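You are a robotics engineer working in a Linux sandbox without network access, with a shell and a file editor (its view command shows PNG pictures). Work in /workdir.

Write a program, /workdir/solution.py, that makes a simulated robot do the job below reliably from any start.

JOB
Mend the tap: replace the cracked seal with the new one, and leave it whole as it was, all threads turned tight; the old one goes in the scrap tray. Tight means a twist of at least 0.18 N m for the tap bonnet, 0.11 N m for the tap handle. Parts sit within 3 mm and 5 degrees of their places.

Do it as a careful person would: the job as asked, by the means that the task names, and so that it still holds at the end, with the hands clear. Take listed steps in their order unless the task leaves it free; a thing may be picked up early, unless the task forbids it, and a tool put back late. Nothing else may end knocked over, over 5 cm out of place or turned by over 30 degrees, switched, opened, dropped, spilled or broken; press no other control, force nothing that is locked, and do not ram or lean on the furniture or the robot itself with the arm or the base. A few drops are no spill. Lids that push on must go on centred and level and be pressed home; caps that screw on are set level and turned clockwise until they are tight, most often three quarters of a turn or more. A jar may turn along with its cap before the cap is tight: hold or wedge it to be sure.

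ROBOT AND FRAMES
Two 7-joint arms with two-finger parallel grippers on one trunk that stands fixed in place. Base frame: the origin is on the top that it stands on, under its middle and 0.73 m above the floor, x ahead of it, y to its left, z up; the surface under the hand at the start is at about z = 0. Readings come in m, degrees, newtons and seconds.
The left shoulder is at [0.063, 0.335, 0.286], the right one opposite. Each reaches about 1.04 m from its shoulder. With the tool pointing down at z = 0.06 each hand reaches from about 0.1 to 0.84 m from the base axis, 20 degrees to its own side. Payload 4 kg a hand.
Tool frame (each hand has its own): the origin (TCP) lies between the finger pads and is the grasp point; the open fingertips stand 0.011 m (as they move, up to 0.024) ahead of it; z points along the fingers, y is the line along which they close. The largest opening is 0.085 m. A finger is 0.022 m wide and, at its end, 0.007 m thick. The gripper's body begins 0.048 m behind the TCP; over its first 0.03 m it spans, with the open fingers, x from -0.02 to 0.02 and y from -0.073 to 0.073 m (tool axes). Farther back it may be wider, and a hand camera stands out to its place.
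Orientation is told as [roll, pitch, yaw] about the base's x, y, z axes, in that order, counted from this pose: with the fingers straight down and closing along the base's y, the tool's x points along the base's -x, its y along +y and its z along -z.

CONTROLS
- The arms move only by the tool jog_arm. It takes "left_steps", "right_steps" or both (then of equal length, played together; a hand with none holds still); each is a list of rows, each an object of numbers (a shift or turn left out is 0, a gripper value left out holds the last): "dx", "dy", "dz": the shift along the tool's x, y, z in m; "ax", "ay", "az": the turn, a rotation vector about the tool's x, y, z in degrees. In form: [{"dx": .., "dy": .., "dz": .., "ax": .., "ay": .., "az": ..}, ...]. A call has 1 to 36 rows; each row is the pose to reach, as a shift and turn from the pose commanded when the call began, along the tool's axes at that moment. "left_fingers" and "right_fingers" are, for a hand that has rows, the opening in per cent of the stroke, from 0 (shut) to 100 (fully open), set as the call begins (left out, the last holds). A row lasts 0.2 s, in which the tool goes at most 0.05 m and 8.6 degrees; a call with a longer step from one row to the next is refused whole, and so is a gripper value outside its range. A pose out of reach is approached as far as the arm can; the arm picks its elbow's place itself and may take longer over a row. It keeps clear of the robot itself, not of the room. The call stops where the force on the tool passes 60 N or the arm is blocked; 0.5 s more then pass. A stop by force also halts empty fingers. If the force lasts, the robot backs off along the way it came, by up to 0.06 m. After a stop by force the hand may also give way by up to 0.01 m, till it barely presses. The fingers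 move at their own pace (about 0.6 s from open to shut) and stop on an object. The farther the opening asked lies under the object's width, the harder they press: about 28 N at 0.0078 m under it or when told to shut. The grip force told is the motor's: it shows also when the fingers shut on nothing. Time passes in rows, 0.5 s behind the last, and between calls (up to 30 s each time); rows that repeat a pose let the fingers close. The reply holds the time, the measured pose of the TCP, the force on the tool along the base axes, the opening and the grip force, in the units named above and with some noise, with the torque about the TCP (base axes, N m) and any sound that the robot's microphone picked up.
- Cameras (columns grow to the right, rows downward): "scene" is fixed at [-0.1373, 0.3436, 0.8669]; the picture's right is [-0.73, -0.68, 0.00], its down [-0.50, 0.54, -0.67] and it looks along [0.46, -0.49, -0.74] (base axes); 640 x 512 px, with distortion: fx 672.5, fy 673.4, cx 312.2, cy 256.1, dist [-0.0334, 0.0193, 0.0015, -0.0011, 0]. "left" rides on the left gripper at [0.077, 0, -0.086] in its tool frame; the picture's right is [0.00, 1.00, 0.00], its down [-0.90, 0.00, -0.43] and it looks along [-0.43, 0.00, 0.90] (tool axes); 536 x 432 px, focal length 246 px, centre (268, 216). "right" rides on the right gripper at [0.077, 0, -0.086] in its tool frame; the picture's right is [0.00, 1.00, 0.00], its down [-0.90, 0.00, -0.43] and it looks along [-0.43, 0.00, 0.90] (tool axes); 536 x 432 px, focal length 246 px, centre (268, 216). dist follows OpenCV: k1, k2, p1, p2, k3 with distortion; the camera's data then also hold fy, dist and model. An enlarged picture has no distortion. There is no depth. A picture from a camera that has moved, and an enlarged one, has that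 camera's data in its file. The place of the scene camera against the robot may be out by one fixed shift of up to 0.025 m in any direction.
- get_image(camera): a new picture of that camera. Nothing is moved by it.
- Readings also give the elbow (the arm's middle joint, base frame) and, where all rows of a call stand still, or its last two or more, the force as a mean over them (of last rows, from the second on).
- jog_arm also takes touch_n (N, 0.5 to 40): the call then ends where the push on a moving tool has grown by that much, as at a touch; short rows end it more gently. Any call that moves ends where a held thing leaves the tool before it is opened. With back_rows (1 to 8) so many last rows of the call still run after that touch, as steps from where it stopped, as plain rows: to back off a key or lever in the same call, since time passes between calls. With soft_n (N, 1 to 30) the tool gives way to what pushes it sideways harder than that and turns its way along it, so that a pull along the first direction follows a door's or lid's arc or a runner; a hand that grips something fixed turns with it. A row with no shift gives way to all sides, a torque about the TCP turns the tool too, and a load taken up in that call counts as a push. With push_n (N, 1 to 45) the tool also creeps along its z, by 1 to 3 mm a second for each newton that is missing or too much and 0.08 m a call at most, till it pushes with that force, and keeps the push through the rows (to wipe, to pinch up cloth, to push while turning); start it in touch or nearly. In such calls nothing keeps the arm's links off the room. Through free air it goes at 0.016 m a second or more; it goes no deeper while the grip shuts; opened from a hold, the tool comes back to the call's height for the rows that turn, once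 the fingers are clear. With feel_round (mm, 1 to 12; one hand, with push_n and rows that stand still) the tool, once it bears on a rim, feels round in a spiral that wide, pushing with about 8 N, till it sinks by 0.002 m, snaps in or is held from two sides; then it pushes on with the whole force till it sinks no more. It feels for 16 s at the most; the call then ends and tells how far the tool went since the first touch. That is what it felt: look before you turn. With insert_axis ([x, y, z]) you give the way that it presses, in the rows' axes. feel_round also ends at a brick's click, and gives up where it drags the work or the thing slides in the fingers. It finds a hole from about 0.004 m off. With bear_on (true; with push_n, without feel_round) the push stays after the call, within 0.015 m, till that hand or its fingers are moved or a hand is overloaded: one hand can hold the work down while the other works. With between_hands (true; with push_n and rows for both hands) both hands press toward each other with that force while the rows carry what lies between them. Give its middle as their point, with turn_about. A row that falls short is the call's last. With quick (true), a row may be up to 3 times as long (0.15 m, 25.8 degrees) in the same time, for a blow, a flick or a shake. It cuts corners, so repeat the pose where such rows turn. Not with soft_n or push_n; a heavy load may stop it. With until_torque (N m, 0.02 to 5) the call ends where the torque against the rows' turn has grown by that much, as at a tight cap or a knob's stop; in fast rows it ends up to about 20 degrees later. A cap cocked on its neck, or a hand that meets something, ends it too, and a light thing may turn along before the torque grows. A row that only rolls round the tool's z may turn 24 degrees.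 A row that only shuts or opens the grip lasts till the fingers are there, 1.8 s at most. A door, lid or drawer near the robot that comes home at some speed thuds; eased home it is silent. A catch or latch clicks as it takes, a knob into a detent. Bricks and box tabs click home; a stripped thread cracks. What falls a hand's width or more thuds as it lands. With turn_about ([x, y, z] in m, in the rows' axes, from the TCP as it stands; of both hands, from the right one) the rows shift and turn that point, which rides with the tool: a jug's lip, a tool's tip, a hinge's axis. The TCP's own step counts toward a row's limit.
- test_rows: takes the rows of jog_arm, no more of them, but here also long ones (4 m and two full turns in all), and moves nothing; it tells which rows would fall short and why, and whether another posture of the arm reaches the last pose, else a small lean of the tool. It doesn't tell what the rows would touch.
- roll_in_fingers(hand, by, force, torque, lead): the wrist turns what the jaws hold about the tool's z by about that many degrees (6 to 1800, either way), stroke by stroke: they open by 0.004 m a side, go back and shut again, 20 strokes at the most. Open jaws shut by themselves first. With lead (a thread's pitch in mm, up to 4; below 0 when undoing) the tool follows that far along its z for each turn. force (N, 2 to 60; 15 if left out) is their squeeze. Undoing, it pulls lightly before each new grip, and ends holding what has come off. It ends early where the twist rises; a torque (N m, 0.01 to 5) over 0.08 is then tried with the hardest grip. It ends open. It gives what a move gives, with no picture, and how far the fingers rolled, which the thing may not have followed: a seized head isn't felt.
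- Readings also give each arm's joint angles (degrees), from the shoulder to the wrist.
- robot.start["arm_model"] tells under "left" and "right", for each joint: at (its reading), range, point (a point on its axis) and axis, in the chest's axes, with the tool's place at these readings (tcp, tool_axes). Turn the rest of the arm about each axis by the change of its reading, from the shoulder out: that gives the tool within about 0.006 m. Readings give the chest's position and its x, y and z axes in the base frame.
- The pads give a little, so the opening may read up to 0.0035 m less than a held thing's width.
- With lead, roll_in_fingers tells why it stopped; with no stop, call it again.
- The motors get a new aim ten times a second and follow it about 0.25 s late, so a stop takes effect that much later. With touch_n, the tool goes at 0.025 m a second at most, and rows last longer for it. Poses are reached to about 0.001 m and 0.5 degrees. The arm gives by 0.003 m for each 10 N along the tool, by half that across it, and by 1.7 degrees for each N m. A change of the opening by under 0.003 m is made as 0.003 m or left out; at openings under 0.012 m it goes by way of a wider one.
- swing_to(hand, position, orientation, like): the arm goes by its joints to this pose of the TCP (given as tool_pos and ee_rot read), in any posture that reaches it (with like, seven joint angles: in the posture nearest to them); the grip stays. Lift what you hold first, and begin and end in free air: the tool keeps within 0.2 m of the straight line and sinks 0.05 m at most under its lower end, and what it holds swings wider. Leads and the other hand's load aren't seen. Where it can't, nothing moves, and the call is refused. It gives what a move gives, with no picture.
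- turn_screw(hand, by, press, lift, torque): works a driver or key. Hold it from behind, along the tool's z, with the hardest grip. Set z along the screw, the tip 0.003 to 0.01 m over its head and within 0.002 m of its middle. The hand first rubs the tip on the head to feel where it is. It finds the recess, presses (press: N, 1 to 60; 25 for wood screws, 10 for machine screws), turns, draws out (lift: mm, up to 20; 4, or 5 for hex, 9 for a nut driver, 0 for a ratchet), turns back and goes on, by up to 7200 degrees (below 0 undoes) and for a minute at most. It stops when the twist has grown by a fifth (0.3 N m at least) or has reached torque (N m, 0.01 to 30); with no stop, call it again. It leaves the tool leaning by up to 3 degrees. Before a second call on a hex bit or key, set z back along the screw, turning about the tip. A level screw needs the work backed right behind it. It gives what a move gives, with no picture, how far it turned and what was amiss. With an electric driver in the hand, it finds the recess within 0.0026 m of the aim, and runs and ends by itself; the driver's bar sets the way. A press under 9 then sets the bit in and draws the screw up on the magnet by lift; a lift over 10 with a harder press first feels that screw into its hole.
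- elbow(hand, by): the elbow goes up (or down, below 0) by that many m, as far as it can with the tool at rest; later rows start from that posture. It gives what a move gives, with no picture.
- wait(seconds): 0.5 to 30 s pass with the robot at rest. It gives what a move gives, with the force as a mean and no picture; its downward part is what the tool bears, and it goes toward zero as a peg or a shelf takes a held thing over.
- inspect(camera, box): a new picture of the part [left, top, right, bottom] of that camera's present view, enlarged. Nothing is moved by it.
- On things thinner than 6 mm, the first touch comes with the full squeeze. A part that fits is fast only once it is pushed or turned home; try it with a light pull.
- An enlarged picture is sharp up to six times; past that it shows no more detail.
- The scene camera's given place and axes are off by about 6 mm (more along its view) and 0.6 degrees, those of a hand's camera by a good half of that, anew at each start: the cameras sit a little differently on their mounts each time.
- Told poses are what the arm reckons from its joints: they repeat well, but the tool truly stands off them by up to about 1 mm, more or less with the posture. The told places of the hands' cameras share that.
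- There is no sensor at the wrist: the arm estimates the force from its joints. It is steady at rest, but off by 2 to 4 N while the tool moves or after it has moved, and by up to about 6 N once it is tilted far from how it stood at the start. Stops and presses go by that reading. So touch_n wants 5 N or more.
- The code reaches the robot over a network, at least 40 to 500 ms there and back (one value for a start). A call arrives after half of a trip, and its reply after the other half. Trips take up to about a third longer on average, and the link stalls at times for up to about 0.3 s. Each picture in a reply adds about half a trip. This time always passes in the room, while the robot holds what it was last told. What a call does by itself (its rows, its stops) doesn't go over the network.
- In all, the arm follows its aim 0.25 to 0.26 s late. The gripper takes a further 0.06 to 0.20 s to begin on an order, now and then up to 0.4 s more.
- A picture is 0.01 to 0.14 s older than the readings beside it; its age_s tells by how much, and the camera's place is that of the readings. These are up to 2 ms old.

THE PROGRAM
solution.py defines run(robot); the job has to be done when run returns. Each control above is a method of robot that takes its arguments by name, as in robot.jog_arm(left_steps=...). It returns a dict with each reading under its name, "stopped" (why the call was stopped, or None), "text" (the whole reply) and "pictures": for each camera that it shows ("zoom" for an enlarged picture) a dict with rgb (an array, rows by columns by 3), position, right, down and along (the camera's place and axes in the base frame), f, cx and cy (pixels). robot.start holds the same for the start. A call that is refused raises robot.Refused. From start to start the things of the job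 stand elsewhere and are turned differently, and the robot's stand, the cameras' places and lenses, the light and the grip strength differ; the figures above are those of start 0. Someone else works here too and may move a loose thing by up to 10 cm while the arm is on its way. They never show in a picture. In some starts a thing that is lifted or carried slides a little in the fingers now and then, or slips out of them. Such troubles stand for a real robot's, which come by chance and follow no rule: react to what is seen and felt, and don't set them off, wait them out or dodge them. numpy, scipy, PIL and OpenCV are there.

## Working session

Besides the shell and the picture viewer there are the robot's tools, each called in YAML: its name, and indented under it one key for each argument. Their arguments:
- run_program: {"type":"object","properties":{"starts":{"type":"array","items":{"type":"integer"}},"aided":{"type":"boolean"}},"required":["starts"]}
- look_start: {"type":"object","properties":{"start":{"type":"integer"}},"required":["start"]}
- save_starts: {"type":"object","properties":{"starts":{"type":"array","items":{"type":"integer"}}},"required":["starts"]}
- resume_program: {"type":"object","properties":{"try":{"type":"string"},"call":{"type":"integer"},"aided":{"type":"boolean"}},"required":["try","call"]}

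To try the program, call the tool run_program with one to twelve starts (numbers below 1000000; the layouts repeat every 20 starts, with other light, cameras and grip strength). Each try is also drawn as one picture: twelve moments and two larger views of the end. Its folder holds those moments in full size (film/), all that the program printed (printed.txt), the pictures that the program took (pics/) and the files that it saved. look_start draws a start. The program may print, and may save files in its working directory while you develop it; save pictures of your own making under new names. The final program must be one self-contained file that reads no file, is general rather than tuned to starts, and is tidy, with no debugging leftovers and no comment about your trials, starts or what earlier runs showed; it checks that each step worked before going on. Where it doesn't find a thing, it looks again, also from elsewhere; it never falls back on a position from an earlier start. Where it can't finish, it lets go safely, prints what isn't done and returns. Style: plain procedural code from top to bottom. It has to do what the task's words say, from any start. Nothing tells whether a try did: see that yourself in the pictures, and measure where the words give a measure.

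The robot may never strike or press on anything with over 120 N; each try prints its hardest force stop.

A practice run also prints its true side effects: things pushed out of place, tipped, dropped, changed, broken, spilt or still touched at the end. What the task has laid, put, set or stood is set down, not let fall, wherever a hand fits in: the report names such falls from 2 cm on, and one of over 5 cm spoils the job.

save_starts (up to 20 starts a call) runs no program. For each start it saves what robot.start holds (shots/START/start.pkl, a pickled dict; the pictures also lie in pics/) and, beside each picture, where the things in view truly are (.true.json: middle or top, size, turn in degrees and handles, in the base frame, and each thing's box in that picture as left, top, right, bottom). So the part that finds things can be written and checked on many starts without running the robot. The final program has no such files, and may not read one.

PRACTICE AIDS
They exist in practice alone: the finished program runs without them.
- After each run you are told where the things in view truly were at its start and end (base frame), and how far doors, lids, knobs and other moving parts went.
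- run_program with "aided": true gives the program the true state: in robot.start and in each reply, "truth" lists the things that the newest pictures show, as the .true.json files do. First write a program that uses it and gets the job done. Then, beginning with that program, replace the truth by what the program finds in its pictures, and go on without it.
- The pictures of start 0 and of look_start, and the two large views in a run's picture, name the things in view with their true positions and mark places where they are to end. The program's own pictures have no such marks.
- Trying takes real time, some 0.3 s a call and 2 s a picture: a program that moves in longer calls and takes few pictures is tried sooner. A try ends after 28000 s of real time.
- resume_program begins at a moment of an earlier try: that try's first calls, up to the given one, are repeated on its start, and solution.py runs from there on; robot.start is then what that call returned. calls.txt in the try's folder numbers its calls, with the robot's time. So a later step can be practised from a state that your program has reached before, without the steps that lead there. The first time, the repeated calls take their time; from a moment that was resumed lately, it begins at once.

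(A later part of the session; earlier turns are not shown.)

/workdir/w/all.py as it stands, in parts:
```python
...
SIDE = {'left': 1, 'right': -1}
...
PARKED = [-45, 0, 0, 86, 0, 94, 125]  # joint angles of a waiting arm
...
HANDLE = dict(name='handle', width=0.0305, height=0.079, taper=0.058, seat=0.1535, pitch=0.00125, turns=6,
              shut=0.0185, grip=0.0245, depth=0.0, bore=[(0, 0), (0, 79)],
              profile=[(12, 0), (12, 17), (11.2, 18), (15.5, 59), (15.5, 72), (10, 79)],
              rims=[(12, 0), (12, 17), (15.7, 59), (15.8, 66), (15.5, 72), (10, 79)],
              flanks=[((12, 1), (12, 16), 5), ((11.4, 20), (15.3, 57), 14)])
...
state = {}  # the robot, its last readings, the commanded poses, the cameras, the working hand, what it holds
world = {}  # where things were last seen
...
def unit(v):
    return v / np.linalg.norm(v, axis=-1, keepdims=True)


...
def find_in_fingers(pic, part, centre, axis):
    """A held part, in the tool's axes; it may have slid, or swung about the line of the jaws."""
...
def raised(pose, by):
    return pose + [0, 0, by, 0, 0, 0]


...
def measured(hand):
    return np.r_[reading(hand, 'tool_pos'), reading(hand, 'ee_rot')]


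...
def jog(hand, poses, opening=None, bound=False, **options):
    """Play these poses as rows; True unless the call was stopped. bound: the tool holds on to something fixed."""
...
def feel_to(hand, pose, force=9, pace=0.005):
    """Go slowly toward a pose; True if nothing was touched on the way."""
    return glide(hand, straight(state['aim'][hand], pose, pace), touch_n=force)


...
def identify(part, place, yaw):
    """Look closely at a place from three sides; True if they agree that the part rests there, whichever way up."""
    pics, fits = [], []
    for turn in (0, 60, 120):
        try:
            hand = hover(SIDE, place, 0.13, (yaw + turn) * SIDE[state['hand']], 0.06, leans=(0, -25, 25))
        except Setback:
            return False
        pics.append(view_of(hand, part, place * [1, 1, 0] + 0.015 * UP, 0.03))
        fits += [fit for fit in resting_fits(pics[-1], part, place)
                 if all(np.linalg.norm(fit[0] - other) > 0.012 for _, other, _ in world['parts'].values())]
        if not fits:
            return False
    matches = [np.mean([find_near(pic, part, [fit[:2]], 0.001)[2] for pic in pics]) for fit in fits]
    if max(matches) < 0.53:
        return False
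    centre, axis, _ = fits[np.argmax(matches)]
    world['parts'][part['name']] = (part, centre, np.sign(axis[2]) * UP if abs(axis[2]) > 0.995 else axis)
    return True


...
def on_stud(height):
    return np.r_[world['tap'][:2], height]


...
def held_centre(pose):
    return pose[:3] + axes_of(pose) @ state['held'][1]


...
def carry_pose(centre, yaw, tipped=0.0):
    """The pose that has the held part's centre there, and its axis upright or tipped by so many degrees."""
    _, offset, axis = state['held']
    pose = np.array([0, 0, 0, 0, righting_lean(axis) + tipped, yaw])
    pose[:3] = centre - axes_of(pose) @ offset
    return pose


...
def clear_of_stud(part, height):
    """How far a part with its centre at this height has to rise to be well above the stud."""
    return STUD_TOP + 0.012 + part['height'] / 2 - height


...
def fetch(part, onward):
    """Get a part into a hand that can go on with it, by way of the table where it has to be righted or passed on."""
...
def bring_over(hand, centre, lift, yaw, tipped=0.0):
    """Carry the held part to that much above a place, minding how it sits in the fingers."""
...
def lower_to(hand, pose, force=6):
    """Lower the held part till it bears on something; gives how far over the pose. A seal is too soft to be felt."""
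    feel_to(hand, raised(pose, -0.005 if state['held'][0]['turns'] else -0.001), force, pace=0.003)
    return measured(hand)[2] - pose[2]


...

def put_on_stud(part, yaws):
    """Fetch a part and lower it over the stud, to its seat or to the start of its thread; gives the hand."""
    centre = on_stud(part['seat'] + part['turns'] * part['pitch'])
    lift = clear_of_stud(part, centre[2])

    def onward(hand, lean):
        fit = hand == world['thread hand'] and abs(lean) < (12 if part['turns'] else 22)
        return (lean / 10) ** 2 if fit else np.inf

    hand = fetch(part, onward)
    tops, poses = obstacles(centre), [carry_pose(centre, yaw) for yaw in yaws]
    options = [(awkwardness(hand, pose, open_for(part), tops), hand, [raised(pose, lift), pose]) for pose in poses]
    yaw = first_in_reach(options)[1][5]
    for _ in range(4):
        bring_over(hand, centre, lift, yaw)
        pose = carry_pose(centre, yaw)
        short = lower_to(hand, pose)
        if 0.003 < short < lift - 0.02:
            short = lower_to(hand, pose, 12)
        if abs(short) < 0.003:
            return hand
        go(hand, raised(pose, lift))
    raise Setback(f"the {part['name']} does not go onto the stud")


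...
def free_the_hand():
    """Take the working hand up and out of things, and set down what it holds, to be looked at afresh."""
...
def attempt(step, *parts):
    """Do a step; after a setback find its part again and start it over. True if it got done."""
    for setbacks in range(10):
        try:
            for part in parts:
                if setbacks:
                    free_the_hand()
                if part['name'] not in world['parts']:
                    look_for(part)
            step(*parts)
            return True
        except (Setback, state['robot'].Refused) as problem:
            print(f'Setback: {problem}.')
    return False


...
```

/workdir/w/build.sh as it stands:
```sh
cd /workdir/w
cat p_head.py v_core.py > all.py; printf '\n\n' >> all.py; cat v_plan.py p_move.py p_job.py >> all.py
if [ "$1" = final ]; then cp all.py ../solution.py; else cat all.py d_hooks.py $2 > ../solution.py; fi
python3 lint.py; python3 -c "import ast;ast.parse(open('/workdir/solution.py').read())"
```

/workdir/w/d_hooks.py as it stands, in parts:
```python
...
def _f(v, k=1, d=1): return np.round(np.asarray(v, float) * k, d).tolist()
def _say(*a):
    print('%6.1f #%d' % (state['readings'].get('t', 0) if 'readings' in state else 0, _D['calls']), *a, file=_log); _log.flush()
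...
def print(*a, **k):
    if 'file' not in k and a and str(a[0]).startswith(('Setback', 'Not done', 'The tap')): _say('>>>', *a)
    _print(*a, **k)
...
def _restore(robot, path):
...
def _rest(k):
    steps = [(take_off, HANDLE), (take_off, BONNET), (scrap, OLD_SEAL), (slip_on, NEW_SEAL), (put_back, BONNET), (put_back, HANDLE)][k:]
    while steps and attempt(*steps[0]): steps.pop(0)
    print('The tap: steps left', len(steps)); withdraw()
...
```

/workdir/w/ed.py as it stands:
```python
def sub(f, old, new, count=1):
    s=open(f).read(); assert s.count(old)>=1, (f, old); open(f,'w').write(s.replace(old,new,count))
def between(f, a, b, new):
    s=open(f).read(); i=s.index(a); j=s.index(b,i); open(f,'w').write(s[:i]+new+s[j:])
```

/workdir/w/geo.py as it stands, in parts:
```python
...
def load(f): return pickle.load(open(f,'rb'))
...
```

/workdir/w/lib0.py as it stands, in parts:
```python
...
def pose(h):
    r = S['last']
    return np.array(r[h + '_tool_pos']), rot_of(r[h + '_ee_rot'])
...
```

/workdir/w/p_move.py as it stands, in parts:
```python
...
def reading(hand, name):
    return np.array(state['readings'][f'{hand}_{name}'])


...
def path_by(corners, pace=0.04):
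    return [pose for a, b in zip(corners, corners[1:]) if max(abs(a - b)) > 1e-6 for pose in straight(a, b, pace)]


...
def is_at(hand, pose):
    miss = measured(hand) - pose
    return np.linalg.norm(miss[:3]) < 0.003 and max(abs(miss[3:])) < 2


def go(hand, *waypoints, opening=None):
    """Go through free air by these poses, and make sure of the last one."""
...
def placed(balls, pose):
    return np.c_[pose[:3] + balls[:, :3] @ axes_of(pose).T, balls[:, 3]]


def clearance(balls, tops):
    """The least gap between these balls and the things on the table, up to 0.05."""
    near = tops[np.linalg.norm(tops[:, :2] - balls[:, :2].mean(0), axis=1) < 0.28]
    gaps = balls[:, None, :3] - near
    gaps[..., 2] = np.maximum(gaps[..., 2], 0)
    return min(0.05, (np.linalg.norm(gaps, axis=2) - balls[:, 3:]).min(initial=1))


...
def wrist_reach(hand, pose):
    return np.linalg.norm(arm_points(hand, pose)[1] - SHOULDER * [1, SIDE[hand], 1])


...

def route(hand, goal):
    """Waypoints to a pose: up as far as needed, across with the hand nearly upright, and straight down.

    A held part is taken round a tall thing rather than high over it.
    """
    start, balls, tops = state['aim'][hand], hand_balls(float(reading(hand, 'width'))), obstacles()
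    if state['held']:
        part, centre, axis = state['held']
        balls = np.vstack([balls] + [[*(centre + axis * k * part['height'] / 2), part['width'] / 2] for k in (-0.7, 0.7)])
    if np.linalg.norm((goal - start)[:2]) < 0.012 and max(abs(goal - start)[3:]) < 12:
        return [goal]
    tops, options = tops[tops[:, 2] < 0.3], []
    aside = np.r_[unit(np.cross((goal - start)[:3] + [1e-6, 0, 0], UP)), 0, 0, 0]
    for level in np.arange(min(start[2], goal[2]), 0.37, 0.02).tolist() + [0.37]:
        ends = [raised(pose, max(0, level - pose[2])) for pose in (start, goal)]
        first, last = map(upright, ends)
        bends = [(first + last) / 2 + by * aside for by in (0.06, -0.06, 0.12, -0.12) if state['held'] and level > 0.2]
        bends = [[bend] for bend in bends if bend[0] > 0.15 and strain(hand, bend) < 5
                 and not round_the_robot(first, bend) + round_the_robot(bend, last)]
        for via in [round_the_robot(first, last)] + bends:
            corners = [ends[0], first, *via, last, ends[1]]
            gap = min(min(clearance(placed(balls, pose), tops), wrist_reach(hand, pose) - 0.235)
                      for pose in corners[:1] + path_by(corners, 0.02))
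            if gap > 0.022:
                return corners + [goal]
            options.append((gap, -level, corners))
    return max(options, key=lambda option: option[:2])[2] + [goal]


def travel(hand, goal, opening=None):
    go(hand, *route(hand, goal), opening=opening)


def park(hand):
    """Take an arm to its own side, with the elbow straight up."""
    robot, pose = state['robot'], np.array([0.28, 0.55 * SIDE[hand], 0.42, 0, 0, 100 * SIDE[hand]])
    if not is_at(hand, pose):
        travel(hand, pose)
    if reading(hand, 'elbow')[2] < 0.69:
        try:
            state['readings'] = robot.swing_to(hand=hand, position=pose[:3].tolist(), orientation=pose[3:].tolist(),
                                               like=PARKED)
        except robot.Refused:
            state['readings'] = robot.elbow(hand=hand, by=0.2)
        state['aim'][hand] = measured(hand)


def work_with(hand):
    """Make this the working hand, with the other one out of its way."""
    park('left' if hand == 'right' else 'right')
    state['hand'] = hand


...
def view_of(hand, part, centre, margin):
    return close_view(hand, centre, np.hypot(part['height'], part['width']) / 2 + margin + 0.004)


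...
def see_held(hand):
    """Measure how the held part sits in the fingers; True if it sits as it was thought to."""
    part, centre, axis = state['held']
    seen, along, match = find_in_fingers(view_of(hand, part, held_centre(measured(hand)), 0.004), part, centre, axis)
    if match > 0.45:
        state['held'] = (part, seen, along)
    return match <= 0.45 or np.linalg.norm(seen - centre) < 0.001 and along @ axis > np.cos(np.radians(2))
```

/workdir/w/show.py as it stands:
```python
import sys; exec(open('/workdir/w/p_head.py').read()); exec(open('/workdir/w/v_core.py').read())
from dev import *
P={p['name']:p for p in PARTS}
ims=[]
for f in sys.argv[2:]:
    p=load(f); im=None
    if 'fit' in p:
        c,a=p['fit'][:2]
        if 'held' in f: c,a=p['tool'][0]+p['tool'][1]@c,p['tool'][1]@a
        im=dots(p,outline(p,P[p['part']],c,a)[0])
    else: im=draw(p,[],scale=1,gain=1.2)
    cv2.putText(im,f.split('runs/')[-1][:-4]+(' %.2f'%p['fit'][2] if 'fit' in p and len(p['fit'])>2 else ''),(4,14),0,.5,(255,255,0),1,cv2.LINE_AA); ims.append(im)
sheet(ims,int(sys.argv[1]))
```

```bash
cd /workdir/w; cp all.py all_048.py; cat > e50.py <<'E'
def _resume(robot, path):
    _restore(robot, path); state['readings'] = state['robot'].wait(seconds=0.5); state['aim'] = {k: measured(k) for k in SIDE}
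def run(robot):
  try:
    _resume(robot, '/workdir/runs/048_start122/ck_315.pkl'); part = HANDLE
    hand = fetch(part, lambda hand, lean: 0 if hand == 'left' else np.inf)
    centre = on_stud(part['seat'] + part['turns'] * part['pitch']); lift = clear_of_stud(part, centre[2])
    for off in ([0, 0], [0.0015, 0], [-0.004, 0], [-0.001, 0.003], [-0.001, -0.0035]):
        c = centre + [*off, 0]
        bring_over(hand, c, lift, 90); pose = carry_pose(c, 90)
        short = lower_to(hand, pose); print(off, 'short', round(short * 1000, 1))
        if short > 0.003:
            t = state['readings']['t']
            jog(hand, [state['aim'][hand]] * 2, bound=True, push_n=8, feel_round=4)
            print(round(state['readings']['t'] - t, 1), _f(measured(hand)[:3] - pose[:3], 1000), _f(held_centre(measured(hand)), 1000), state['readings']['left_ft_force'], state['readings']['stopped'], [l for l in state['readings']['text'].split('\n') if not l.startswith(('left', 'right', 'chest', 't:'))])
        feel_to(hand, raised(state['aim'][hand], 0.02), force=12)
  except Exception: _say(_tb.format_exc()); print(_tb.format_exc()[-900:])
E
sh build.sh x e50.py
```

```text
undefined set() unused {None} long [] lines 1521
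```

resume_program:
  try: "048_start122"
  call: 315

```text
start 122: the program ran to its end; ended at 647 s after 50 calls; force stops 0; side effects: drip handle is still touched; picture: runs/049_start122/film.png
truly, at the start (base frame, m): new seal middle [0.249, 0.154, 0.006], turned -32.0 degrees; tap bonnet middle [0.12, -0.02, 0.089], turned -90.0 degrees; tap handle middle [0.12, -0.02, 0.154], turned -90.0 degrees; drip scrap top [0.18, -0.334, 0.004], turned -97.0 degrees; leaflet middle [0.383, -0.314, 0.133], turned -81.0 degrees
truly, at the end (base frame, m): new seal middle [0.12, -0.02, 0.091], turned -47.0 degrees; tap bonnet middle [0.12, -0.02, 0.089], turned 8.0 degrees; tap handle middle [0.12, -0.02, 0.161], turned -79.0 degrees; cracked seal middle [0.182, -0.33, 0.01], turned 61.0 degrees; drip scrap top [0.18, -0.334, 0.004], turned -97.0 degrees; handle rest middle [0.182, -0.191, 0.017], turned -110.0 degrees; scrap tray middle [0.18, -0.334, 0.013], turned -97.0 degrees; leaflet middle [0.383, -0.314, 0.133], turned -81.0 degrees
es; the commanded pose ['the left tool went since the first touch: [-0.0023, -0.0025, -0.0063]']
4.8 [-1.8, -2.3, 1.3] [119.2, -22.0, 162.3] [1.3, -1.1, 0.8] stopped in row 2 (left hand): it sank and bears again, or is held from two sides; the commanded pose is now the measured one ['the left tool went since the first touch: [-0.0023, -0.0025, -0.0063]', 'stopped in row 2 (left hand): it sank and bears again, or is held from two sides; the commanded pose is now the measured one']
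[0.0015, 0] short 7.4
596 stopped in row 2 (left hand): it sank and bears again, or is held from two sides; the commanded pose ['the left tool went since the first touch: [-0.0039, -0.0018, -0.0064]']
5.2 [-3.3, -2.2, 0.9] [119.2, -22.0, 161.9] [0.5, -0.1, -0.2] stopped in row 2 (left hand): it sank and bears again, or is held from two sides; the commanded pose is now the measured one ['the left tool went since the first touch: [-0.0039, -0.0018, -0.0064]', 'stopped in row 2 (left hand): it sank and bears again, or is held from two sides; the commanded pose is now the measured one']
[-0.004, 0] short 7.0
607 stopped in row 2 (left hand): it sank and bears again, or is held from two sides; the commanded pose ['the left tool went since the first touch: [0.0017, -0.0022, -0.0064]']
4.1 [1.9, -2.2, 0.6] [118.9, -21.8, 161.6] [-1.0, 0.0, 0.9] stopped in row 2 (left hand): it sank and bears again, or is held from two sides; the commanded pose is now the measured one ['the left tool went since the first touch: [0.0017, -0.0022, -0.0064]', 'stopped in row 2 (left hand): it sank and bears again, or is held from two sides; the commanded pose is now the measured one']
[-0.001, 0.003] short 7.1
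623 stopped in row 2 (left hand): it sank and bears again, or is held from two sides; the commanded pose ['the left tool went since the first touch: [-0.0018, -0.0049, -0.0064]']
7.7 [-1.1, -5.2, 0.6] [119.0, -22.4, 161.7] [0.4, -0.5, 0.8] stopped in row 2 (left hand): it sank and bears again, or is held from two sides; the commanded pose is now the measured one ['the left tool went since the first touch: [-0.0018, -0.0049, -0.0064]', 'stopped in row 2 (left hand): it sank and bears again, or is held from two sides; the commanded pose is now the measured one']
[-0.001, -0.0035] short 5.1
646  ['the left tool went since the first touch: [-0.0002, 0.0002, -0.0002]']
17.4 [-1.4, 1.6, 0.7] [118.6, -21.8, 161.7] [10.9, -1.2, 8.9] None ['the left tool went since the first touch: [-0.0002, 0.0002, -0.0002]']
```

```bash
cd /workdir/runs/048_start142; awk '/#33[0-9] /{f=1} /#372 /{f=0} f' log.txt | grep -v "see handle match 0.[0-4]" | cut -c1-190 | tail -62
```

```text
 657.0 #330 held handle match 0.77 [28.1, 0.5, 11.5] [-56.8, -1.6] was [25.4, 0.0, 6.2] [-56.1, -0.2] err None 100_held_handle
 657.0 #330 put_aside ['left', 'left']
 657.0 #330 peaks [([306.0, 38.0], 0.31), ([272.0, 116.0], 0.31), ([314.0, 88.0], 0.29), ([346.0, 8.0], 0.28), ([354.0, 58.0], 0.26), ([316.0, 140.0], 0.26)]
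 657.0 #331 plan left [320.0, 61.0, 30.0] [0.0, -7.3, 60.0] cost 24.8
 657.0 #332   jog l travel 9 [319.8, 60.1, 70.1] [0.0, -7.3, 59.8] F [1.0, -1.3, -0.3] Tz 0.03 w 30.4 30.7 el 0.64  
 665.5 #333 held handle match 0.74 [28.4, -0.1, 11.6] [-56.8, -1.6] was [28.1, 0.5, 11.5] [-56.8, -1.6] err None 101_held_handle
 665.5 #334   jog l bring_ove 2 [318.9, 60.8, 70.7] [0.0, -7.3, 59.8] F [0.8, -1.2, -0.1] Tz 0.01 w 30.4 30.5 el 0.64  
 666.9 #335   jog l feel_to 16 [318.7, 61.4, 29.8] [0.0, -7.3, 59.7] F [1.2, -1.1, 2.2] Tz 0.07 w 30.4 31.1 el 0.62 stopped in row 16 (left hand): the force on the tool changed by as much as
 670.9 #336   jog l set_finge 1 [318.7, 61.4, 29.7] [0.0, -7.3, 59.8] F [1.7, -1.2, 1.7] Tz 0.08 w 43.6 0.0 el 0.62  
 672.0 #337   jog l set_down 3 [319.1, 61.0, 79.7] [0.0, -7.3, 59.8] F [0.4, -1.3, -0.2] Tz 0.06 w 43.6 0.0 el 0.64  
 673.2 #338 see handle match 0.75 [305.0, 37.4, 14.3] [0.52, 0.85, 0.05] moved [-1.0, -0.6, -0.1] err None 102_see_handle
 673.2 #338 pick_up ['handle']
 673.2 #339 plan left [318.0, 58.0, 25.0] [0.0, 55.0, 58.5] cost 23.7
 673.2 #340   jog l travel 4 [339.0, 93.5, 73.3] [0.1, 18.9, 58.7] F [0.6, 0.0, 0.2] Tz -0.02 w 43.6 0.0 el 0.62  
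 675.4 #341   jog l travel 4 [339.8, 93.4, 73.6] [-0.1, 48.1, 58.5] F [3.1, 0.4, 0.9] Tz -0.2 w 43.6 0.0 el 0.47  
 676.9 #342    elbow left [0.37, 0.37, 0.57] [339.4, 93.5, 73.7] [-5.8, 47.5, -16.2, 115.4, -42.8, 49.5, 151.0] 
 679.6 #343   jog l travel 3 [339.3, 92.7, 53.1] [0.3, 55.1, 58.8] F [2.6, 0.0, 0.6] Tz -0.25 w 43.6 0.1 el 0.53  
 680.9 #344 see handle match 0.68 [304.4, 37.6, 14.4] [0.52, 0.85, 0.05] moved [-0.6, 0.2, 0.1] err None 103_see_handle
 680.9 #345   jog l reach_rou 2 [338.5, 93.6, 53.1] [0.3, 55.0, 58.8] F [2.9, 0.0, 0.0] Tz -0.28 w 43.6 0.1 el 0.53  
 682.2 #346   jog l feel_to 10 [317.1, 57.8, 25.6] [0.4, 55.0, 58.8] F [1.9, 1.6, 0.5] Tz 0.1 w 43.6 0.1 el 0.5  
 684.9 #347 see handle match 0.67 [304.8, 37.9, 14.6] [0.53, 0.85, 0.05] moved [0.4, 0.3, 0.2] err None 104_see_handle
 684.9 #348   jog l reach_rou 2 [318.0, 58.8, 24.7] [0.3, 55.0, 58.8] F [2.2, 1.5, 0.0] Tz 0.02 w 43.6 0.0 el 0.5  
 686.3 #349   jog l feel_to 1 [317.9, 58.8, 24.8] [-0.6, 55.1, 58.0] F [2.1, 1.1, 0.0] Tz -0.08 w 43.6 0.0 el 0.5  
 687.1 #350   jog l set_finge 1 [317.9, 59.0, 24.9] [-0.6, 55.0, 57.8] F [2.1, 0.9, -0.4] Tz -0.14 w 30.1 31.0 el 0.5  
 688.2 #351   jog l feel_to 8 [335.1, 86.5, 48.1] [-0.5, 55.1, 57.8] F [1.6, -0.5, -0.3] Tz -0.16 w 30.1 31.2 el 0.52  
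 690.5 #352 held handle match 0.72 [6.8, -0.4, 25.5] [-30.0, -0.3] was [5.8, 0.0, 26.2] [-30.7, -0.1] err None 105_held_handle
 690.5 #352 put_aside ['left', 'left']
 690.5 #352 peaks [([306.0, 38.0], 0.31), ([272.0, 116.0], 0.31), ([314.0, 88.0], 0.29), ([346.0, 8.0], 0.28), ([354.0, 58.0], 0.26), ([316.0, 140.0], 0.26)]
 690.5 #353 plan left [275.0, 109.0, 65.0] [0.0, -31.5, 120.0] cost 3.9
 690.5 #354   jog l travel 4 [335.0, 86.4, 50.3] [-0.3, 26.8, 57.8] F [0.8, -1.2, 4.3] Tz -0.02 w 30.1 30.2 el 0.62  
 692.8 #355   jog l travel 4 [322.0, 91.8, 58.6] [-0.5, 6.3, 72.2] F [0.8, -1.4, -1.0] Tz 0.0 w 30.1 31.5 el 0.65  
 694.4 #356   jog l travel 4 [295.0, 101.5, 86.4] [-0.2, -4.3, 99.4] F [1.0, -2.2, -0.2] Tz -0.01 w 30.1 30.8 el 0.65  
 695.9 #357   jog l travel 4 [275.3, 109.5, 105.4] [-0.1, -18.7, 120.0] F [0.5, -2.2, 1.4] Tz -0.1 w 30.1 30.5 el 0.62  
 697.3 #358   jog l travel 3 [275.5, 109.8, 104.4] [0.0, -31.5, 120.0] F [0.2, -2.5, -0.4] Tz -0.03 w 30.1 30.5 el 0.58  
 698.6 #359 held handle match 0.71 [11.0, -0.5, 23.1] [-40.9, -0.1] was [6.8, -0.4, 25.5] [-30.0, -0.3] err None 106_held_handle
 698.6 #359 >>> Setback: the part has swung too far in the fingers.
 698.6 #359 free_the_hand []
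 698.6 #360   jog l feel_to 12 [275.6, 109.4, 164.4] [0.2, -31.8, 119.8] F [1.3, -1.5, 0.1] Tz 0.06 w 30.1 31.0 el 0.61  
 702.7 #361 held handle match 0.67 [10.9, -0.9, 23.0] [-40.9, -0.1] was [11.0, -0.5, 23.1] [-40.9, -0.1] err None 107_held_handle
 702.7 #361 put_aside ['left', 'left']
 702.7 #361 peaks [([306.0, 38.0], 0.31), ([272.0, 116.0], 0.31), ([314.0, 88.0], 0.29), ([346.0, 8.0], 0.28), ([354.0, 58.0], 0.26), ([316.0, 140.0], 0.26)]
 702.7 #362 plan left [317.0, 59.0, 25.0] [0.0, 44.5, 60.0] cost 28.7
 702.7 #363   jog l travel 4 [280.1, 103.9, 153.7] [0.1, -9.1, 113.2] F [1.7, -2.3, 0.3] Tz 0.02 w 30.1 31.1 el 0.67  
 707.2 #364   jog l travel 4 [298.6, 81.2, 109.3] [0.0, 1.4, 86.5] F [2.3, -2.6, 1.5] Tz -0.05 w 30.1 30.5 el 0.67  
 708.9 #365   jog l travel 4 [316.6, 58.9, 63.6] [0.2, 12.0, 60.3] F [1.5, -2.4, -0.4] Tz -0.06 w 30.1 30.9 el 0.65  
 710.3 #366   jog l travel 4 [316.9, 59.3, 63.8] [0.4, 37.8, 60.1] F [1.2, -0.9, -1.0] Tz -0.1 w 30.1 30.6 el 0.6  
 711.9 #367   jog l travel 2 [317.3, 59.1, 63.7] [-0.1, 44.5, 59.7] F [2.2, 0.0, -0.8] Tz -0.16 w 30.1 31.1 el 0.58  
 713.0 #368 held handle match 0.67 [11.3, -0.3, 23.1] [-40.8, -0.5] was [10.9, -0.9, 23.0] [-40.9, -0.1] err None 108_held_handle
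 713.0 #369   jog l bring_ove 2 [317.2, 59.0, 63.8] [-0.1, 44.5, 59.6] F [2.2, 0.0, -0.7] Tz -0.15 w 30.1 30.5 el 0.58  
 715.0 #370   jog l feel_to 15 [317.8, 58.9, 25.1] [-0.1, 44.4, 60.1] F [1.6, 1.0, 1.3] Tz -0.04 w 30.1 30.8 el 0.55 stopped in row 15 (left hand): the force on the tool changed by as much a
 718.7 #371   jog l set_finge 1 [317.8, 58.9, 25.1] [-0.1, 44.4, 60.1] F [1.3, 0.6, 0.8] Tz -0.03 w 43.2 0.1 el 0.55  
```

```bash
cd /workdir/runs/048_start119; grep -n "slipped\|peaks\|wide\|plan\|Setback\|swing\|elbow" log.txt | cut -c1-200 | sed -n '14,62p'
```

```text
37:  49.1 #33 plan right [219.0, 78.0, 178.0] [0.0, 0.0, 20.0] cost 0.7
95: 182.2 #89 peaks [([256.0, 234.0], 0.35), ([306.0, 234.0], 0.33), ([404.0, 142.0], 0.32), ([414.0, 40.0], 0.31), ([420.0, 90.0], 0.31), ([390.0, 192.0], 0.3)]
96: 182.2 #90 plan right [257.0, 234.0, 64.0] [0.0, 0.2, 0.0] cost 0.0
98: 184.7 #91 >>> Setback: the handle has slipped out of the fingers.
103: 190.7 #94 wide 014_wide_right
105: 194.5 #96 wide 015_wide_left
107: 196.3 #98 wide 016_wide_right
109: 198.1 #100 wide 017_wide_left
110: 198.1 #100 peaks [([-54.0, -390.0], 0.06), ([-60.0, -434.0], 0.06), ([-60.0, 296.0], 0.04), ([266.0, 120.0], 0.03)]
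116: 202.3 #105 plan right [-111.0, -333.0, 172.0] [0.0, -25.0, -45.0] cost 8.2
123: 208.3 #108 plan right [-99.0, -395.0, 118.0] [0.0, -25.0, -45.0] cost 5.5
171: 242.5 #150 wide 026_wide_right
173: 246.5 #152 wide 027_wide_left
175: 247.5 #154 wide 028_wide_right
177: 249.3 #156 wide 029_wide_left
178: 249.3 #156 peaks [([304.0, 68.0], 0.3), ([238.0, 82.0], 0.24), ([40.0, -394.0], 0.15), ([268.0, 82.0], 0.13)]
266: 281.2 #239 wide 030_wide_right
268: 285.0 #241 wide 031_wide_left
270: 286.0 #243 wide 032_wide_right
272: 287.8 #245 wide 033_wide_left
273: 287.8 #245 peaks [([300.0, 56.0], 0.23), ([268.0, 84.0], 0.23), ([20.0, 388.0], 0.18), ([154.0, -2.0], 0.17)]
359: 311.8 #325 >>> Setback: neither arm has a clear way to the place.
364: 318.8 #328 wide 034_wide_right
366: 322.6 #330 wide 035_wide_left
368: 323.6 #332 wide 036_wide_right
370: 325.4 #334 wide 037_wide_left
371: 325.4 #334 peaks [([20.0, -386.0], 0.13), ([-22.0, -402.0], 0.1), ([-60.0, -420.0], 0.09), ([122.0, -340.0], 0.09)]
374: 329.5 #336 plan right [-58.0, -365.0, 172.0] [0.0, -25.0, -15.0] cost 7.3
381: 333.0 #339 plan right [-70.0, -375.0, 118.0] [0.0, -25.0, -30.0] cost 5.8
388: 339.3 #342 plan right [-108.0, -393.0, 118.0] [0.0, -25.0, -30.0] cost 4.7
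433: 370.2 #382 wide 050_wide_right
435: 374.2 #384 wide 051_wide_left
437: 375.2 #386 wide 052_wide_right
439: 377.1 #388 wide 053_wide_left
440: 377.1 #388 peaks [([308.0, 70.0], 0.29), ([244.0, 82.0], 0.23), ([38.0, -396.0], 0.16), ([236.0, 52.0], 0.13)]
472: 391.5 #417 plan right [-32.0, -356.0, 172.0] [0.0, -25.0, -30.0] cost 9.3
530: 423.7 #470 wide 058_wide_right
532: 427.5 #472 wide 059_wide_left
534: 428.6 #474 wide 060_wide_right
536: 430.4 #476 wide 061_wide_left
537: 430.4 #476 peaks [([300.0, 56.0], 0.22), ([264.0, 80.0], 0.21), ([260.0, -260.0], 0.18), ([26.0, 386.0], 0.18)]
615: 456.3 #548 >>> Setback: neither arm has a clear way to the place.
620: 469.9 #551 wide 062_wide_right
622: 473.7 #553 wide 063_wide_left
624: 474.7 #555 wide 064_wide_right
626: 476.4 #557 wide 065_wide_left
627: 476.4 #557 peaks [([208.0, 28.0], 0.21), ([178.0, -26.0], 0.16), ([230.0, -172.0], 0.13), ([216.0, -70.0], 0.11)]
692: 503.1 #617 wide 066_wide_right
694: 507.1 #619 wide 067_wide_left
```

```bash
cd /workdir/runs; for d in 035_* 037_* 040_* 041_* 044_* 047_* 048_*; do n=$(grep -c "slipped" $d/printed.txt); [ $n -gt 0 ] && echo $d $(grep "slipped" $d/printed.txt | sed 's/Setback: the //; s/ has slipped out of the fingers.//' | tr '\n' ';'); done; cat /workdir/w/dev.py
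```

```text
035_start42 cracked seal;cracked seal;
035_start45 handle;bonnet;handle;
035_start46 new seal;new seal;
035_start49 bonnet;
035_start52 handle;
035_start53 handle;
037_start59 handle;handle;handle;
037_start82 cracked seal;new seal;
040_start88 handle;
041_start77 bonnet;bonnet;
041_start79 new seal;
044_start95 bonnet;
047_start100 new seal;
047_start106 handle;cracked seal;new seal;
048_start116 bonnet;
048_start119 handle;
048_start142 handle;handle;
import pickle, json, glob, os, numpy as np, cv2
from geo import load, sheet, draw, circ, box
np.set_printoptions(precision=2,suppress=True,linewidth=170)
def dots(p,P,scale=1,gain=1.3,crop=None,col=(0,255,0),im=None):
    if im is None: im=draw(p,[],crop=crop,scale=scale,gain=gain)
    o=np.array(crop[:2]) if crop else 0
    from geo import proj
    for q in (proj(p,P)-o)*scale-.5: cv2.circle(im,tuple(np.clip(np.round(q*16),-1e6,1e6).astype(int)),14,col,-1,cv2.LINE_AA,4)
    return im
def old(f,m=None):
    p=load(f); p['opening']=p['width']; return p
```

```bash
cd /workdir/runs/048_start119; sed -n '110,150p' log.txt | grep -v " see " | cut -c1-200 | head -34; cd /workdir/w; python3 show.py 3 ../runs/048_start119/01[0-2]_wide*.pkl ../runs/048_start119/01[457]_wide*.pkl
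```

```text
 198.1 #100 peaks [([-54.0, -390.0], 0.06), ([-60.0, -434.0], 0.06), ([-60.0, 296.0], 0.04), ([266.0, 120.0], 0.03)]
 198.1 #100 identify ['handle']
 198.1 #101   jog l travel 13 [279.5, 550.0, 419.7] [0.5, 0.2, 100.1] F [4.0, 0.5, -1.2] Tz 0.29 w 60.4 0.1 el 0.71  
 202.3 #102   test right hand would fall short: row 6, 7, 8 (row 6: the arm would meet the robot's body; short by 0.15 m and 5.0 degrees; another pos
 202.3 #103   test right hand would fall short: row 6, 7, 8 (row 6: the arm would meet the robot's body; short by 0.16 m and 10.0 degrees; another po
 202.3 #104   test right hand would fall short: row 6, 7, 8 (row 6: joint 6, 7 at its end (1 is at the shoulder); short by 0.141 m and 5.0 degrees; a
 202.3 #105 plan right [-111.0, -333.0, 172.0] [0.0, -25.0, -45.0] cost 8.2
 202.3 #106   jog r travel 22 [-111.2, -333.5, 173.1] [0.0, -25.1, -44.9] F [0.7, -0.2, 0.4] Tz 0.15 w 59.7 0.1 el 0.69  
 208.3 #107 identify ['handle']
 208.3 #108 plan right [-99.0, -395.0, 118.0] [0.0, -25.0, -45.0] cost 5.5
 208.3 #109   jog r travel 4 [-98.6, -395.5, 138.1] [0.3, -11.8, -44.8] F [0.4, 0.9, 1.2] Tz -0.04 w 59.7 0.0 el 0.7  
 215.1 #110   jog r travel 4 [-98.8, -395.6, 118.2] [-0.3, -25.1, -45.0] F [0.2, 0.9, 2.2] Tz 0.07 w 59.7 0.0 el 0.68  
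 216.5 #111 identify ['handle']
 216.5 #112   jog r travel 4 [-80.1, -421.2, 162.0] [-0.2, -10.9, -49.5] F [-0.6, 1.3, 0.4] Tz 0.08 w 59.7 0.1 el 0.71  
 223.3 #113   jog r travel 4 [-1.6, -524.8, 255.6] [-0.1, -7.0, -68.1] F [-0.6, 0.8, -0.9] Tz 0.13 w 59.7 0.1 el 0.69  
 225.3 #114   jog r travel 4 [98.4, -550.2, 323.3] [0.2, -4.2, -81.0] F [-1.4, 1.1, -0.2] Tz -0.02 w 59.7 0.1 el 0.69  
 227.0 #115   jog r travel 5 [98.1, -550.2, 324.1] [0.3, -4.2, -81.0] F [-1.0, 0.7, 0.3] Tz -0.05 w 59.7 0.1 el 0.69  
 227.8 #116   jog r travel 6 [100.1, -550.5, 325.1] [0.8, -4.1, -81.0] F [0.1, 2.3, -1.1] Tz -0.01 w 59.7 0.0 el 0.69  
 228.6 #117   jog r travel 7 [101.1, -550.9, 326.8] [0.8, -4.2, -81.0] F [-0.2, 0.4, -1.1] Tz -0.04 w 59.7 0.1 el 0.69  
 229.4 #118   jog r travel 7 [102.1, -550.6, 328.4] [1.2, -4.1, -81.3] F [-0.2, 0.8, -0.5] Tz 0.02 w 59.7 0.1 el 0.69  
 230.3 #118 identify ['handle']
 230.3 #119   test right hand would fall short: row 3, 4, 5, 6, 7 (row 3: joint 3, 7 at its end (1 is at the shoulder); short by 0.132 m and 19.0 deg
 230.3 #120   test right hand would fall short: row 3, 4, 5, 6, 7 (row 3: joint 3, 7 at its end (1 is at the shoulder); short by 0.131 m and 19.0 deg
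 230.3 #121   test right hand would fall short: row 3, 4, 5, 6, 7 (row 3: joint 3, 7 at its end (1 is at the shoulder); short by 0.12 m and 20.0 degr
 230.3 #122   test right hand would fall short: row 3, 4, 5, 6, 7 (row 3: joint 3, 7 at its end (1 is at the shoulder); short by 0.131 m and 15.0 deg
 230.3 #123   test right hand would fall short: row 3, 4, 5, 6, 7 (row 3: joint 3, 7 at its end (1 is at the shoulder); short by 0.132 m and 12.0 deg
 230.3 #124   test right hand would fall short: row 3, 4, 5, 6, 7 (row 3: joint 3, 7 at its end (1 is at the shoulder); short by 0.137 m and 8.0 degr
 230.3 #125   jog r travel 7 [103.4, -551.1, 329.3] [1.2, -4.1, -81.3] F [-0.4, 0.0, -0.4] Tz 0.03 w 59.7 0.1 el 0.69  
 232.7 #126   jog r travel 6 [104.7, -551.1, 330.4] [1.9, -4.0, -81.4] F [-1.3, -0.7, -0.6] Tz 0.08 w 59.7 0.1 el 0.69  
 233.5 #127   jog r travel 6 [105.6, -551.8, 331.4] [1.9, -4.0, -81.4] F [-1.6, 1.1, -2.1] Tz 0.05 w 59.7 0.0 el 0.69  
 234.3 #127 identify ['handle']
 234.3 #128   test right hand would fall short: row 3, 4, 5, 6, 7 (row 3: joint 3, 7 at its end (1 is at the shoulder); short by 0.137 m and 19.0 deg
 234.3 #129   test right hand would fall short: row 3, 4, 5, 6, 7 (row 3: joint 3, 7 at its end (1 is at the shoulder); short by 0.126 m and 20.0 deg
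```

View /workdir/w/m.png

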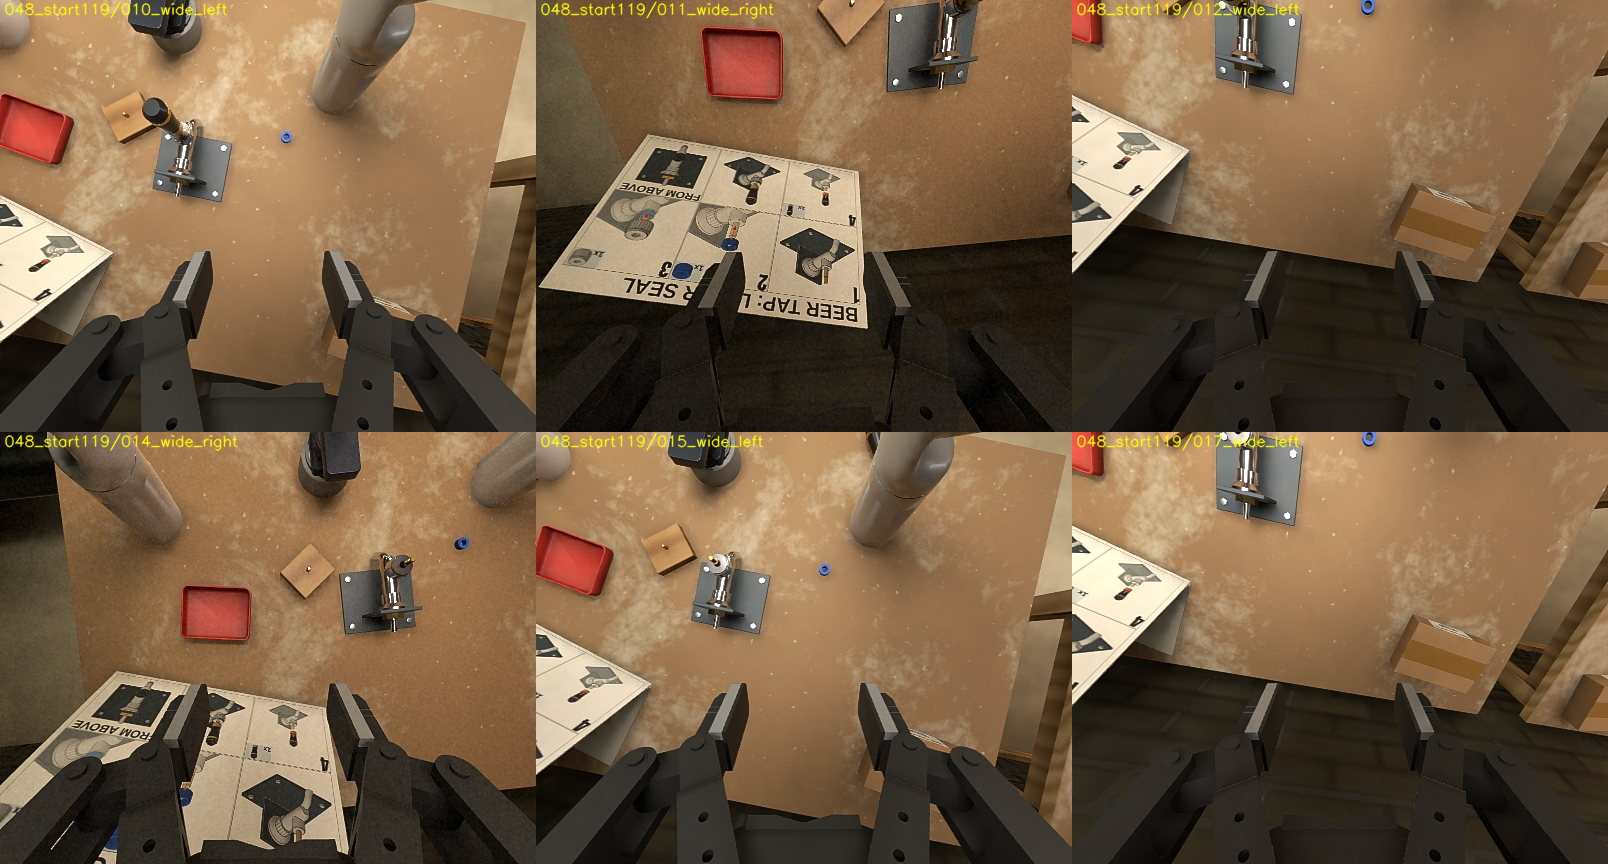

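```bash
cd /workdir/w; python3 - <<'E'
from ed import *
# held part is centred between the jaws
sub('p_move.py', """    seen, along, match = find_in_fingers(view_of(hand, part, held_centre(measured(hand)), 0.004), part, centre, axis)
    if match > 0.45:
""", """    seen, along, match = find_in_fingers(view_of(hand, part, held_centre(measured(hand)), 0.004), part, centre, axis)
    seen[1] = 0  # the jaws centre what they hold
    if match > 0.45:
""")
# table clearance on routes
sub('p_move.py', """            gap = min(min(clearance(placed(balls, pose), tops), wrist_reach(hand, pose) - 0.235)
                      for pose in corners[:1] + path_by(corners, 0.02))
""", """            gap = min(room_at(hand, pose, balls, tops) for pose in corners[:1] + path_by(corners, 0.02))
""")
sub('p_move.py', """def route(hand, goal):
""", """def room_at(hand, pose, balls, tops):
    \"\"\"How far a hand is from the things on the table, from grazing the table, and from its own shoulder.\"\"\"
    balls = placed(balls, pose)
    return min(clearance(balls, tops), min(balls[:, 2] - balls[:, 3]) + 0.01, wrist_reach(hand, pose) - 0.235)


def route(hand, goal):
""")
between('p_move.py', 'def park(hand):', 'def work_with(hand):', '''def park(hand):
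    """Take an arm to its own side, with the elbow straight up; one that has wound itself up gets there by its joints."""
    robot, pose = state['robot'], np.array([0.28, 0.55 * SIDE[hand], 0.42, 0, 0, 100 * SIDE[hand]])
    if not is_at(hand, pose):
        try:
            travel(hand, pose)
        except Setback:
            go(hand, raised(state['aim'][hand], max(0, 0.3 - state['aim'][hand][2])))
    if not is_at(hand, pose) or reading(hand, 'elbow')[2] < 0.69:
        try:
            state['readings'] = robot.swing_to(hand=hand, position=pose[:3].tolist(), orientation=pose[3:].tolist(),
                                               like=PARKED)
        except robot.Refused:
            state['readings'] = robot.elbow(hand=hand, by=0.2)
        state['aim'][hand] = measured(hand)


''')
sub('p_job.py', """        except Setback:
            return False
        pics.append""", """        except Setback:
            park(state['hand'])
            return False
        pics.append""")
sub('p_job.py', """            short = lower_to(hand, pose, 12)
        if abs(short) < 0.003:
""", """            short = lower_to(hand, pose, 12)
        if short > 0.003 and part['turns']:
            short = feel_for_stud(hand, pose)
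        if abs(short) < 0.003:
""")
sub('p_job.py', """def put_on_stud(part, yaws):
""", """def feel_for_stud(hand, pose):
    \"\"\"Feel round with a part that bears on the stud's top till it sinks; gives how far over the pose it then is.\"\"\"
    jog(hand, [state['aim'][hand]] * 2, bound=True, push_n=8, feel_round=4)
    short = measured(hand)[2] - pose[2]
    if abs(short) < 0.003:
        world['tap'][:2] = held_centre(measured(hand))[:2]
    return short


def put_on_stud(part, yaws):
""")
sub('p_job.py', """                if setbacks:
                    free_the_hand()
""", """                if setbacks:
                    free_the_hand()
                if setbacks > 1:
                    park(state['hand'])
""")
E
cat > e51.py <<'E'
def _resume(robot, path):
    _restore(robot, path); state['readings'] = state['robot'].wait(seconds=0.5); state['aim'] = {k: measured(k) for k in SIDE}
def run(robot):
  try:
    _resume(robot, '/workdir/runs/048_start122/ck_315.pkl'); world['tap'][:2] += [0.0015, 0.001]
    _rest(5); _say('tap', _f(world['tap'], 1000))
  except Exception: _say(_tb.format_exc()); print(_tb.format_exc()[-900:])
E
sh build.sh x e51.py; grep -n "same_place\|world\['tap'\]\[:2\] *[+=]" all.py | head -20; python3 - <<'E'
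import pickle,glob
s=pickle.load(open(sorted(glob.glob('/workdir/shots/*/start.pkl'))[0],'rb'))
for h in ('left','right'): print(h,[j['range'] for j in s['arm_model'][h]['joints']] if 'joints' in s['arm_model'][h] else s['arm_model'][h].keys())
E
```

```text
undefined set() unused {None} long [] lines 1544
608:def same_place(a, b):
620:    if not same_place(tap, without):
623:        if not same_place(centre, without):
1037:    return known is not None and same_place(known[1], world['tap']) and known[1][2] > 0.07
1279:    world['tap'][:2] += 0.6 * across * ((pose[:2] - world['tap'][:2]) @ across)
1319:        world['tap'][:2] = held_centre(measured(hand))[:2]
left dict_keys(['at', 'range', 'point', 'axis', 'slides', 'tcp', 'tool_axes'])
right dict_keys(['at', 'range', 'point', 'axis', 'slides', 'tcp', 'tool_axes'])
```

resume_program:
  try: "048_start122"
  call: 315

```text
start 122: the program ran to its end; ended at 740 s after 92 calls; force stops 0; side effects: none; picture: runs/050_start122/film.png
truly, at the start (base frame, m): new seal middle [0.249, 0.154, 0.006], turned -32.0 degrees; tap bonnet middle [0.12, -0.02, 0.089], turned -90.0 degrees; tap handle middle [0.12, -0.02, 0.154], turned -90.0 degrees; drip scrap top [0.18, -0.334, 0.004], turned -97.0 degrees; leaflet middle [0.383, -0.314, 0.133], turned -81.0 degrees
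truly, at the end (base frame, m): tap bonnet middle [0.12, -0.02, 0.089], turned 8.0 degrees; tap handle middle [0.12, -0.02, 0.154], turned -82.0 degrees; cracked seal middle [0.182, -0.33, 0.01], turned 61.0 degrees; drip scrap top [0.18, -0.334, 0.004], turned -97.0 degrees; leaflet middle [0.383, -0.314, 0.133], turned -81.0 degrees; tap spares carton middle [0.41, 0.4, 0.028], turned -98.0 degrees
587 stopped in row 2 (left hand): it sank and bears again, or is held from two sides; the commanded pose ['the left tool went since the first touch: [-0.0021, -0.0032, -0.0064]']
The tap: steps left 0
```

```bash
cd /workdir/runs/050_start122; grep -v twist log.txt | cut -c1-140 | sed -n '15,34p'; tail -3 log.txt | cut -c1-150; python3 - <<'E'
import pickle,glob
s=pickle.load(open(sorted(glob.glob('/workdir/shots/*/start.pkl'))[0],'rb'))
for h in ('left','right'): print(h,s['arm_model'][h]['range'])
E
cd /workdir/w; cat > e52.py <<'E'
def _resume(robot, path):
    _restore(robot, path); state['readings'] = state['robot'].wait(seconds=0.5); state['aim'] = {k: measured(k) for k in SIDE}
def run(robot):
  try:
    _resume(robot, '/workdir/runs/048_start142/ck_255.pkl')
    world['parts']['handle'] = (HANDLE, np.array([0.305, 0.0374, 0.0143]), unit(np.array([0.52, 0.85, 0.058])))
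    state['hand'] = 'left'
    _rest(5); _say('tap', _f(world['tap'], 1000))
  except Exception: _say(_tb.format_exc()); print(_tb.format_exc()[-900:])
E
sh build.sh x e52.py
```

```text
 573.1 #328 held handle match 0.84 [0.2, -0.4, 24.6] [-0.4, 0.2] was [0.4, -0.0, 24.9] [-0.6, 0.4] err None 003_held_handle
 573.1 #329 plan left [122.0, -19.0, 186.0] [0.0, -0.4, 90.0] cost 0.6
 573.1 #330   jog l travel 19 [122.4, -18.2, 203.4] [0.0, -0.5, 89.6] F [0.8, 0.6, -2.1] Tz 0.15 w 30.1 25.0 el 0.69  
 578.5 #331 held handle match 0.81 [0.4, 1.2, 24.5] [-0.4, 0.2] was [0.2, 0.0, 24.6] [-0.4, 0.2] err None 004_held_handle
 578.5 #332   jog l bring_ove 2 [122.4, -18.2, 203.1] [0.0, -0.5, 90.0] F [0.6, 0.5, -2.2] Tz 0.18 w 30.1 25.1 el 0.69  
 579.8 #333   jog l feel_to 8 [122.1, -18.1, 192.6] [0.0, -0.5, 90.1] F [-0.4, 0.8, -0.3] Tz 0.2 w 30.1 24.7 el 0.68 stopped in row 6 (left 
 581.5 #334   jog l feel_for_ 2 [120.1, -21.3, 186.2] [0.0, 0.4, 90.1] F [-0.1, -1.0, 1.1] Tz 0.18 w 30.1 25.1 el 0.68 stopped in row 2 (lef
 586.7 #334 screw_on ['left']
 586.7 #335   jog l screw_on 17 [119.6, -20.2, 185.8] [-0.3, -0.5, -30.0] F [-0.7, 5.2, -0.6] Tz 0.09 w 30.1 24.7 el 0.69  
 590.8 #336   jog l set_finge 1 [119.7, -20.2, 185.8] [-0.4, -0.5, -30.4] F [0.2, -0.2, -1.6] Tz 0.03 w 43.1 0.0 el 0.69  
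 592.2 #337   jog l screw_on 2 [120.2, -22.1, 185.3] [-0.2, -0.1, -29.9] F [0.0, -0.3, -1.5] Tz -0.02 w 43.1 0.1 el 0.69  
 593.2 #338   jog l stroke 7 [119.0, -22.4, 185.4] [-0.1, 0.0, 90.0] F [0.5, -0.7, -0.7] Tz -0.04 w 43.1 0.2 el 0.59  
 595.8 #339   jog l set_finge 1 [120.8, -22.1, 185.1] [-0.1, -0.1, 89.9] F [2.5, -0.6, 0.0] Tz 0.01 w 30.4 24.8 el 0.59  
 597.0 #340   jog l stroke 8 [120.0, -20.5, 184.7] [-0.3, -0.4, -30.4] F [1.0, 5.3, 0.3] Tz 0.05 w 30.4 24.9 el 0.69  
 600.0 #341   jog l stroke 8 [120.8, -21.9, 184.3] [-0.1, -0.3, 90.4] F [0.0, 0.5, -0.9] Tz 0.06 w 43.1 0.1 el 0.66  
 603.3 #342   jog l set_finge 1 [120.5, -21.7, 184.3] [0.2, 0.0, 89.8] F [-0.5, 1.2, -0.6] Tz 0.04 w 30.4 24.6 el 0.66  
 604.6 #343   jog l stroke 8 [119.8, -20.0, 183.9] [-0.3, -0.1, -30.5] F [-3.7, 5.3, -0.6] Tz 0.17 w 30.4 24.6 el 0.69  
 607.1 #344   jog l stroke 8 [121.4, -21.5, 183.6] [0.0, 0.0, 90.2] F [1.9, -0.4, -1.3] Tz 0.28 w 43.1 0.1 el 0.66  
 610.3 #345   jog l set_finge 1 [120.4, -20.9, 184.4] [0.0, 0.0, 90.1] F [0.3, -0.5, -0.5] Tz 0.21 w 30.1 25.0 el 0.66  
 611.3 #346   jog l stroke 8 [120.3, -20.1, 184.1] [-0.4, -0.4, -30.4] F [-2.5, 3.3, 0.5] Tz 0.23 w 30.1 24.7 el 0.69  
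 733.6 #406   jog l travel 2 [281.0, 549.7, 420.2] [0.0, -0.2, 100.2] F [-0.2, -1.0, -0.7] Tz 0.18 w 44.0 0.1 el 0.63  
 734.6 #407    swing_to left [0.05, 0.33, 0.71] [280.4, 550.2, 419.9] [-39.0, -0.5, 6.1, 86.4, 0.1, 94.0, 125.0] 
 740.4 #407 tap [120.4, -20.2, 8.1]
left [[-175.0, 175.0], [-126.0, 126.0], [-175.0, 175.0], [2.0, 145.0], [-175.0, 175.0], [-117.0, 117.0], [-175.0, 175.0]]
right [[-175.0, 175.0], [-126.0, 126.0], [-175.0, 175.0], [2.0, 145.0], [-175.0, 175.0], [-117.0, 117.0], [-175.0, 175.0]]
undefined set() unused {None} long [] lines 1544
```

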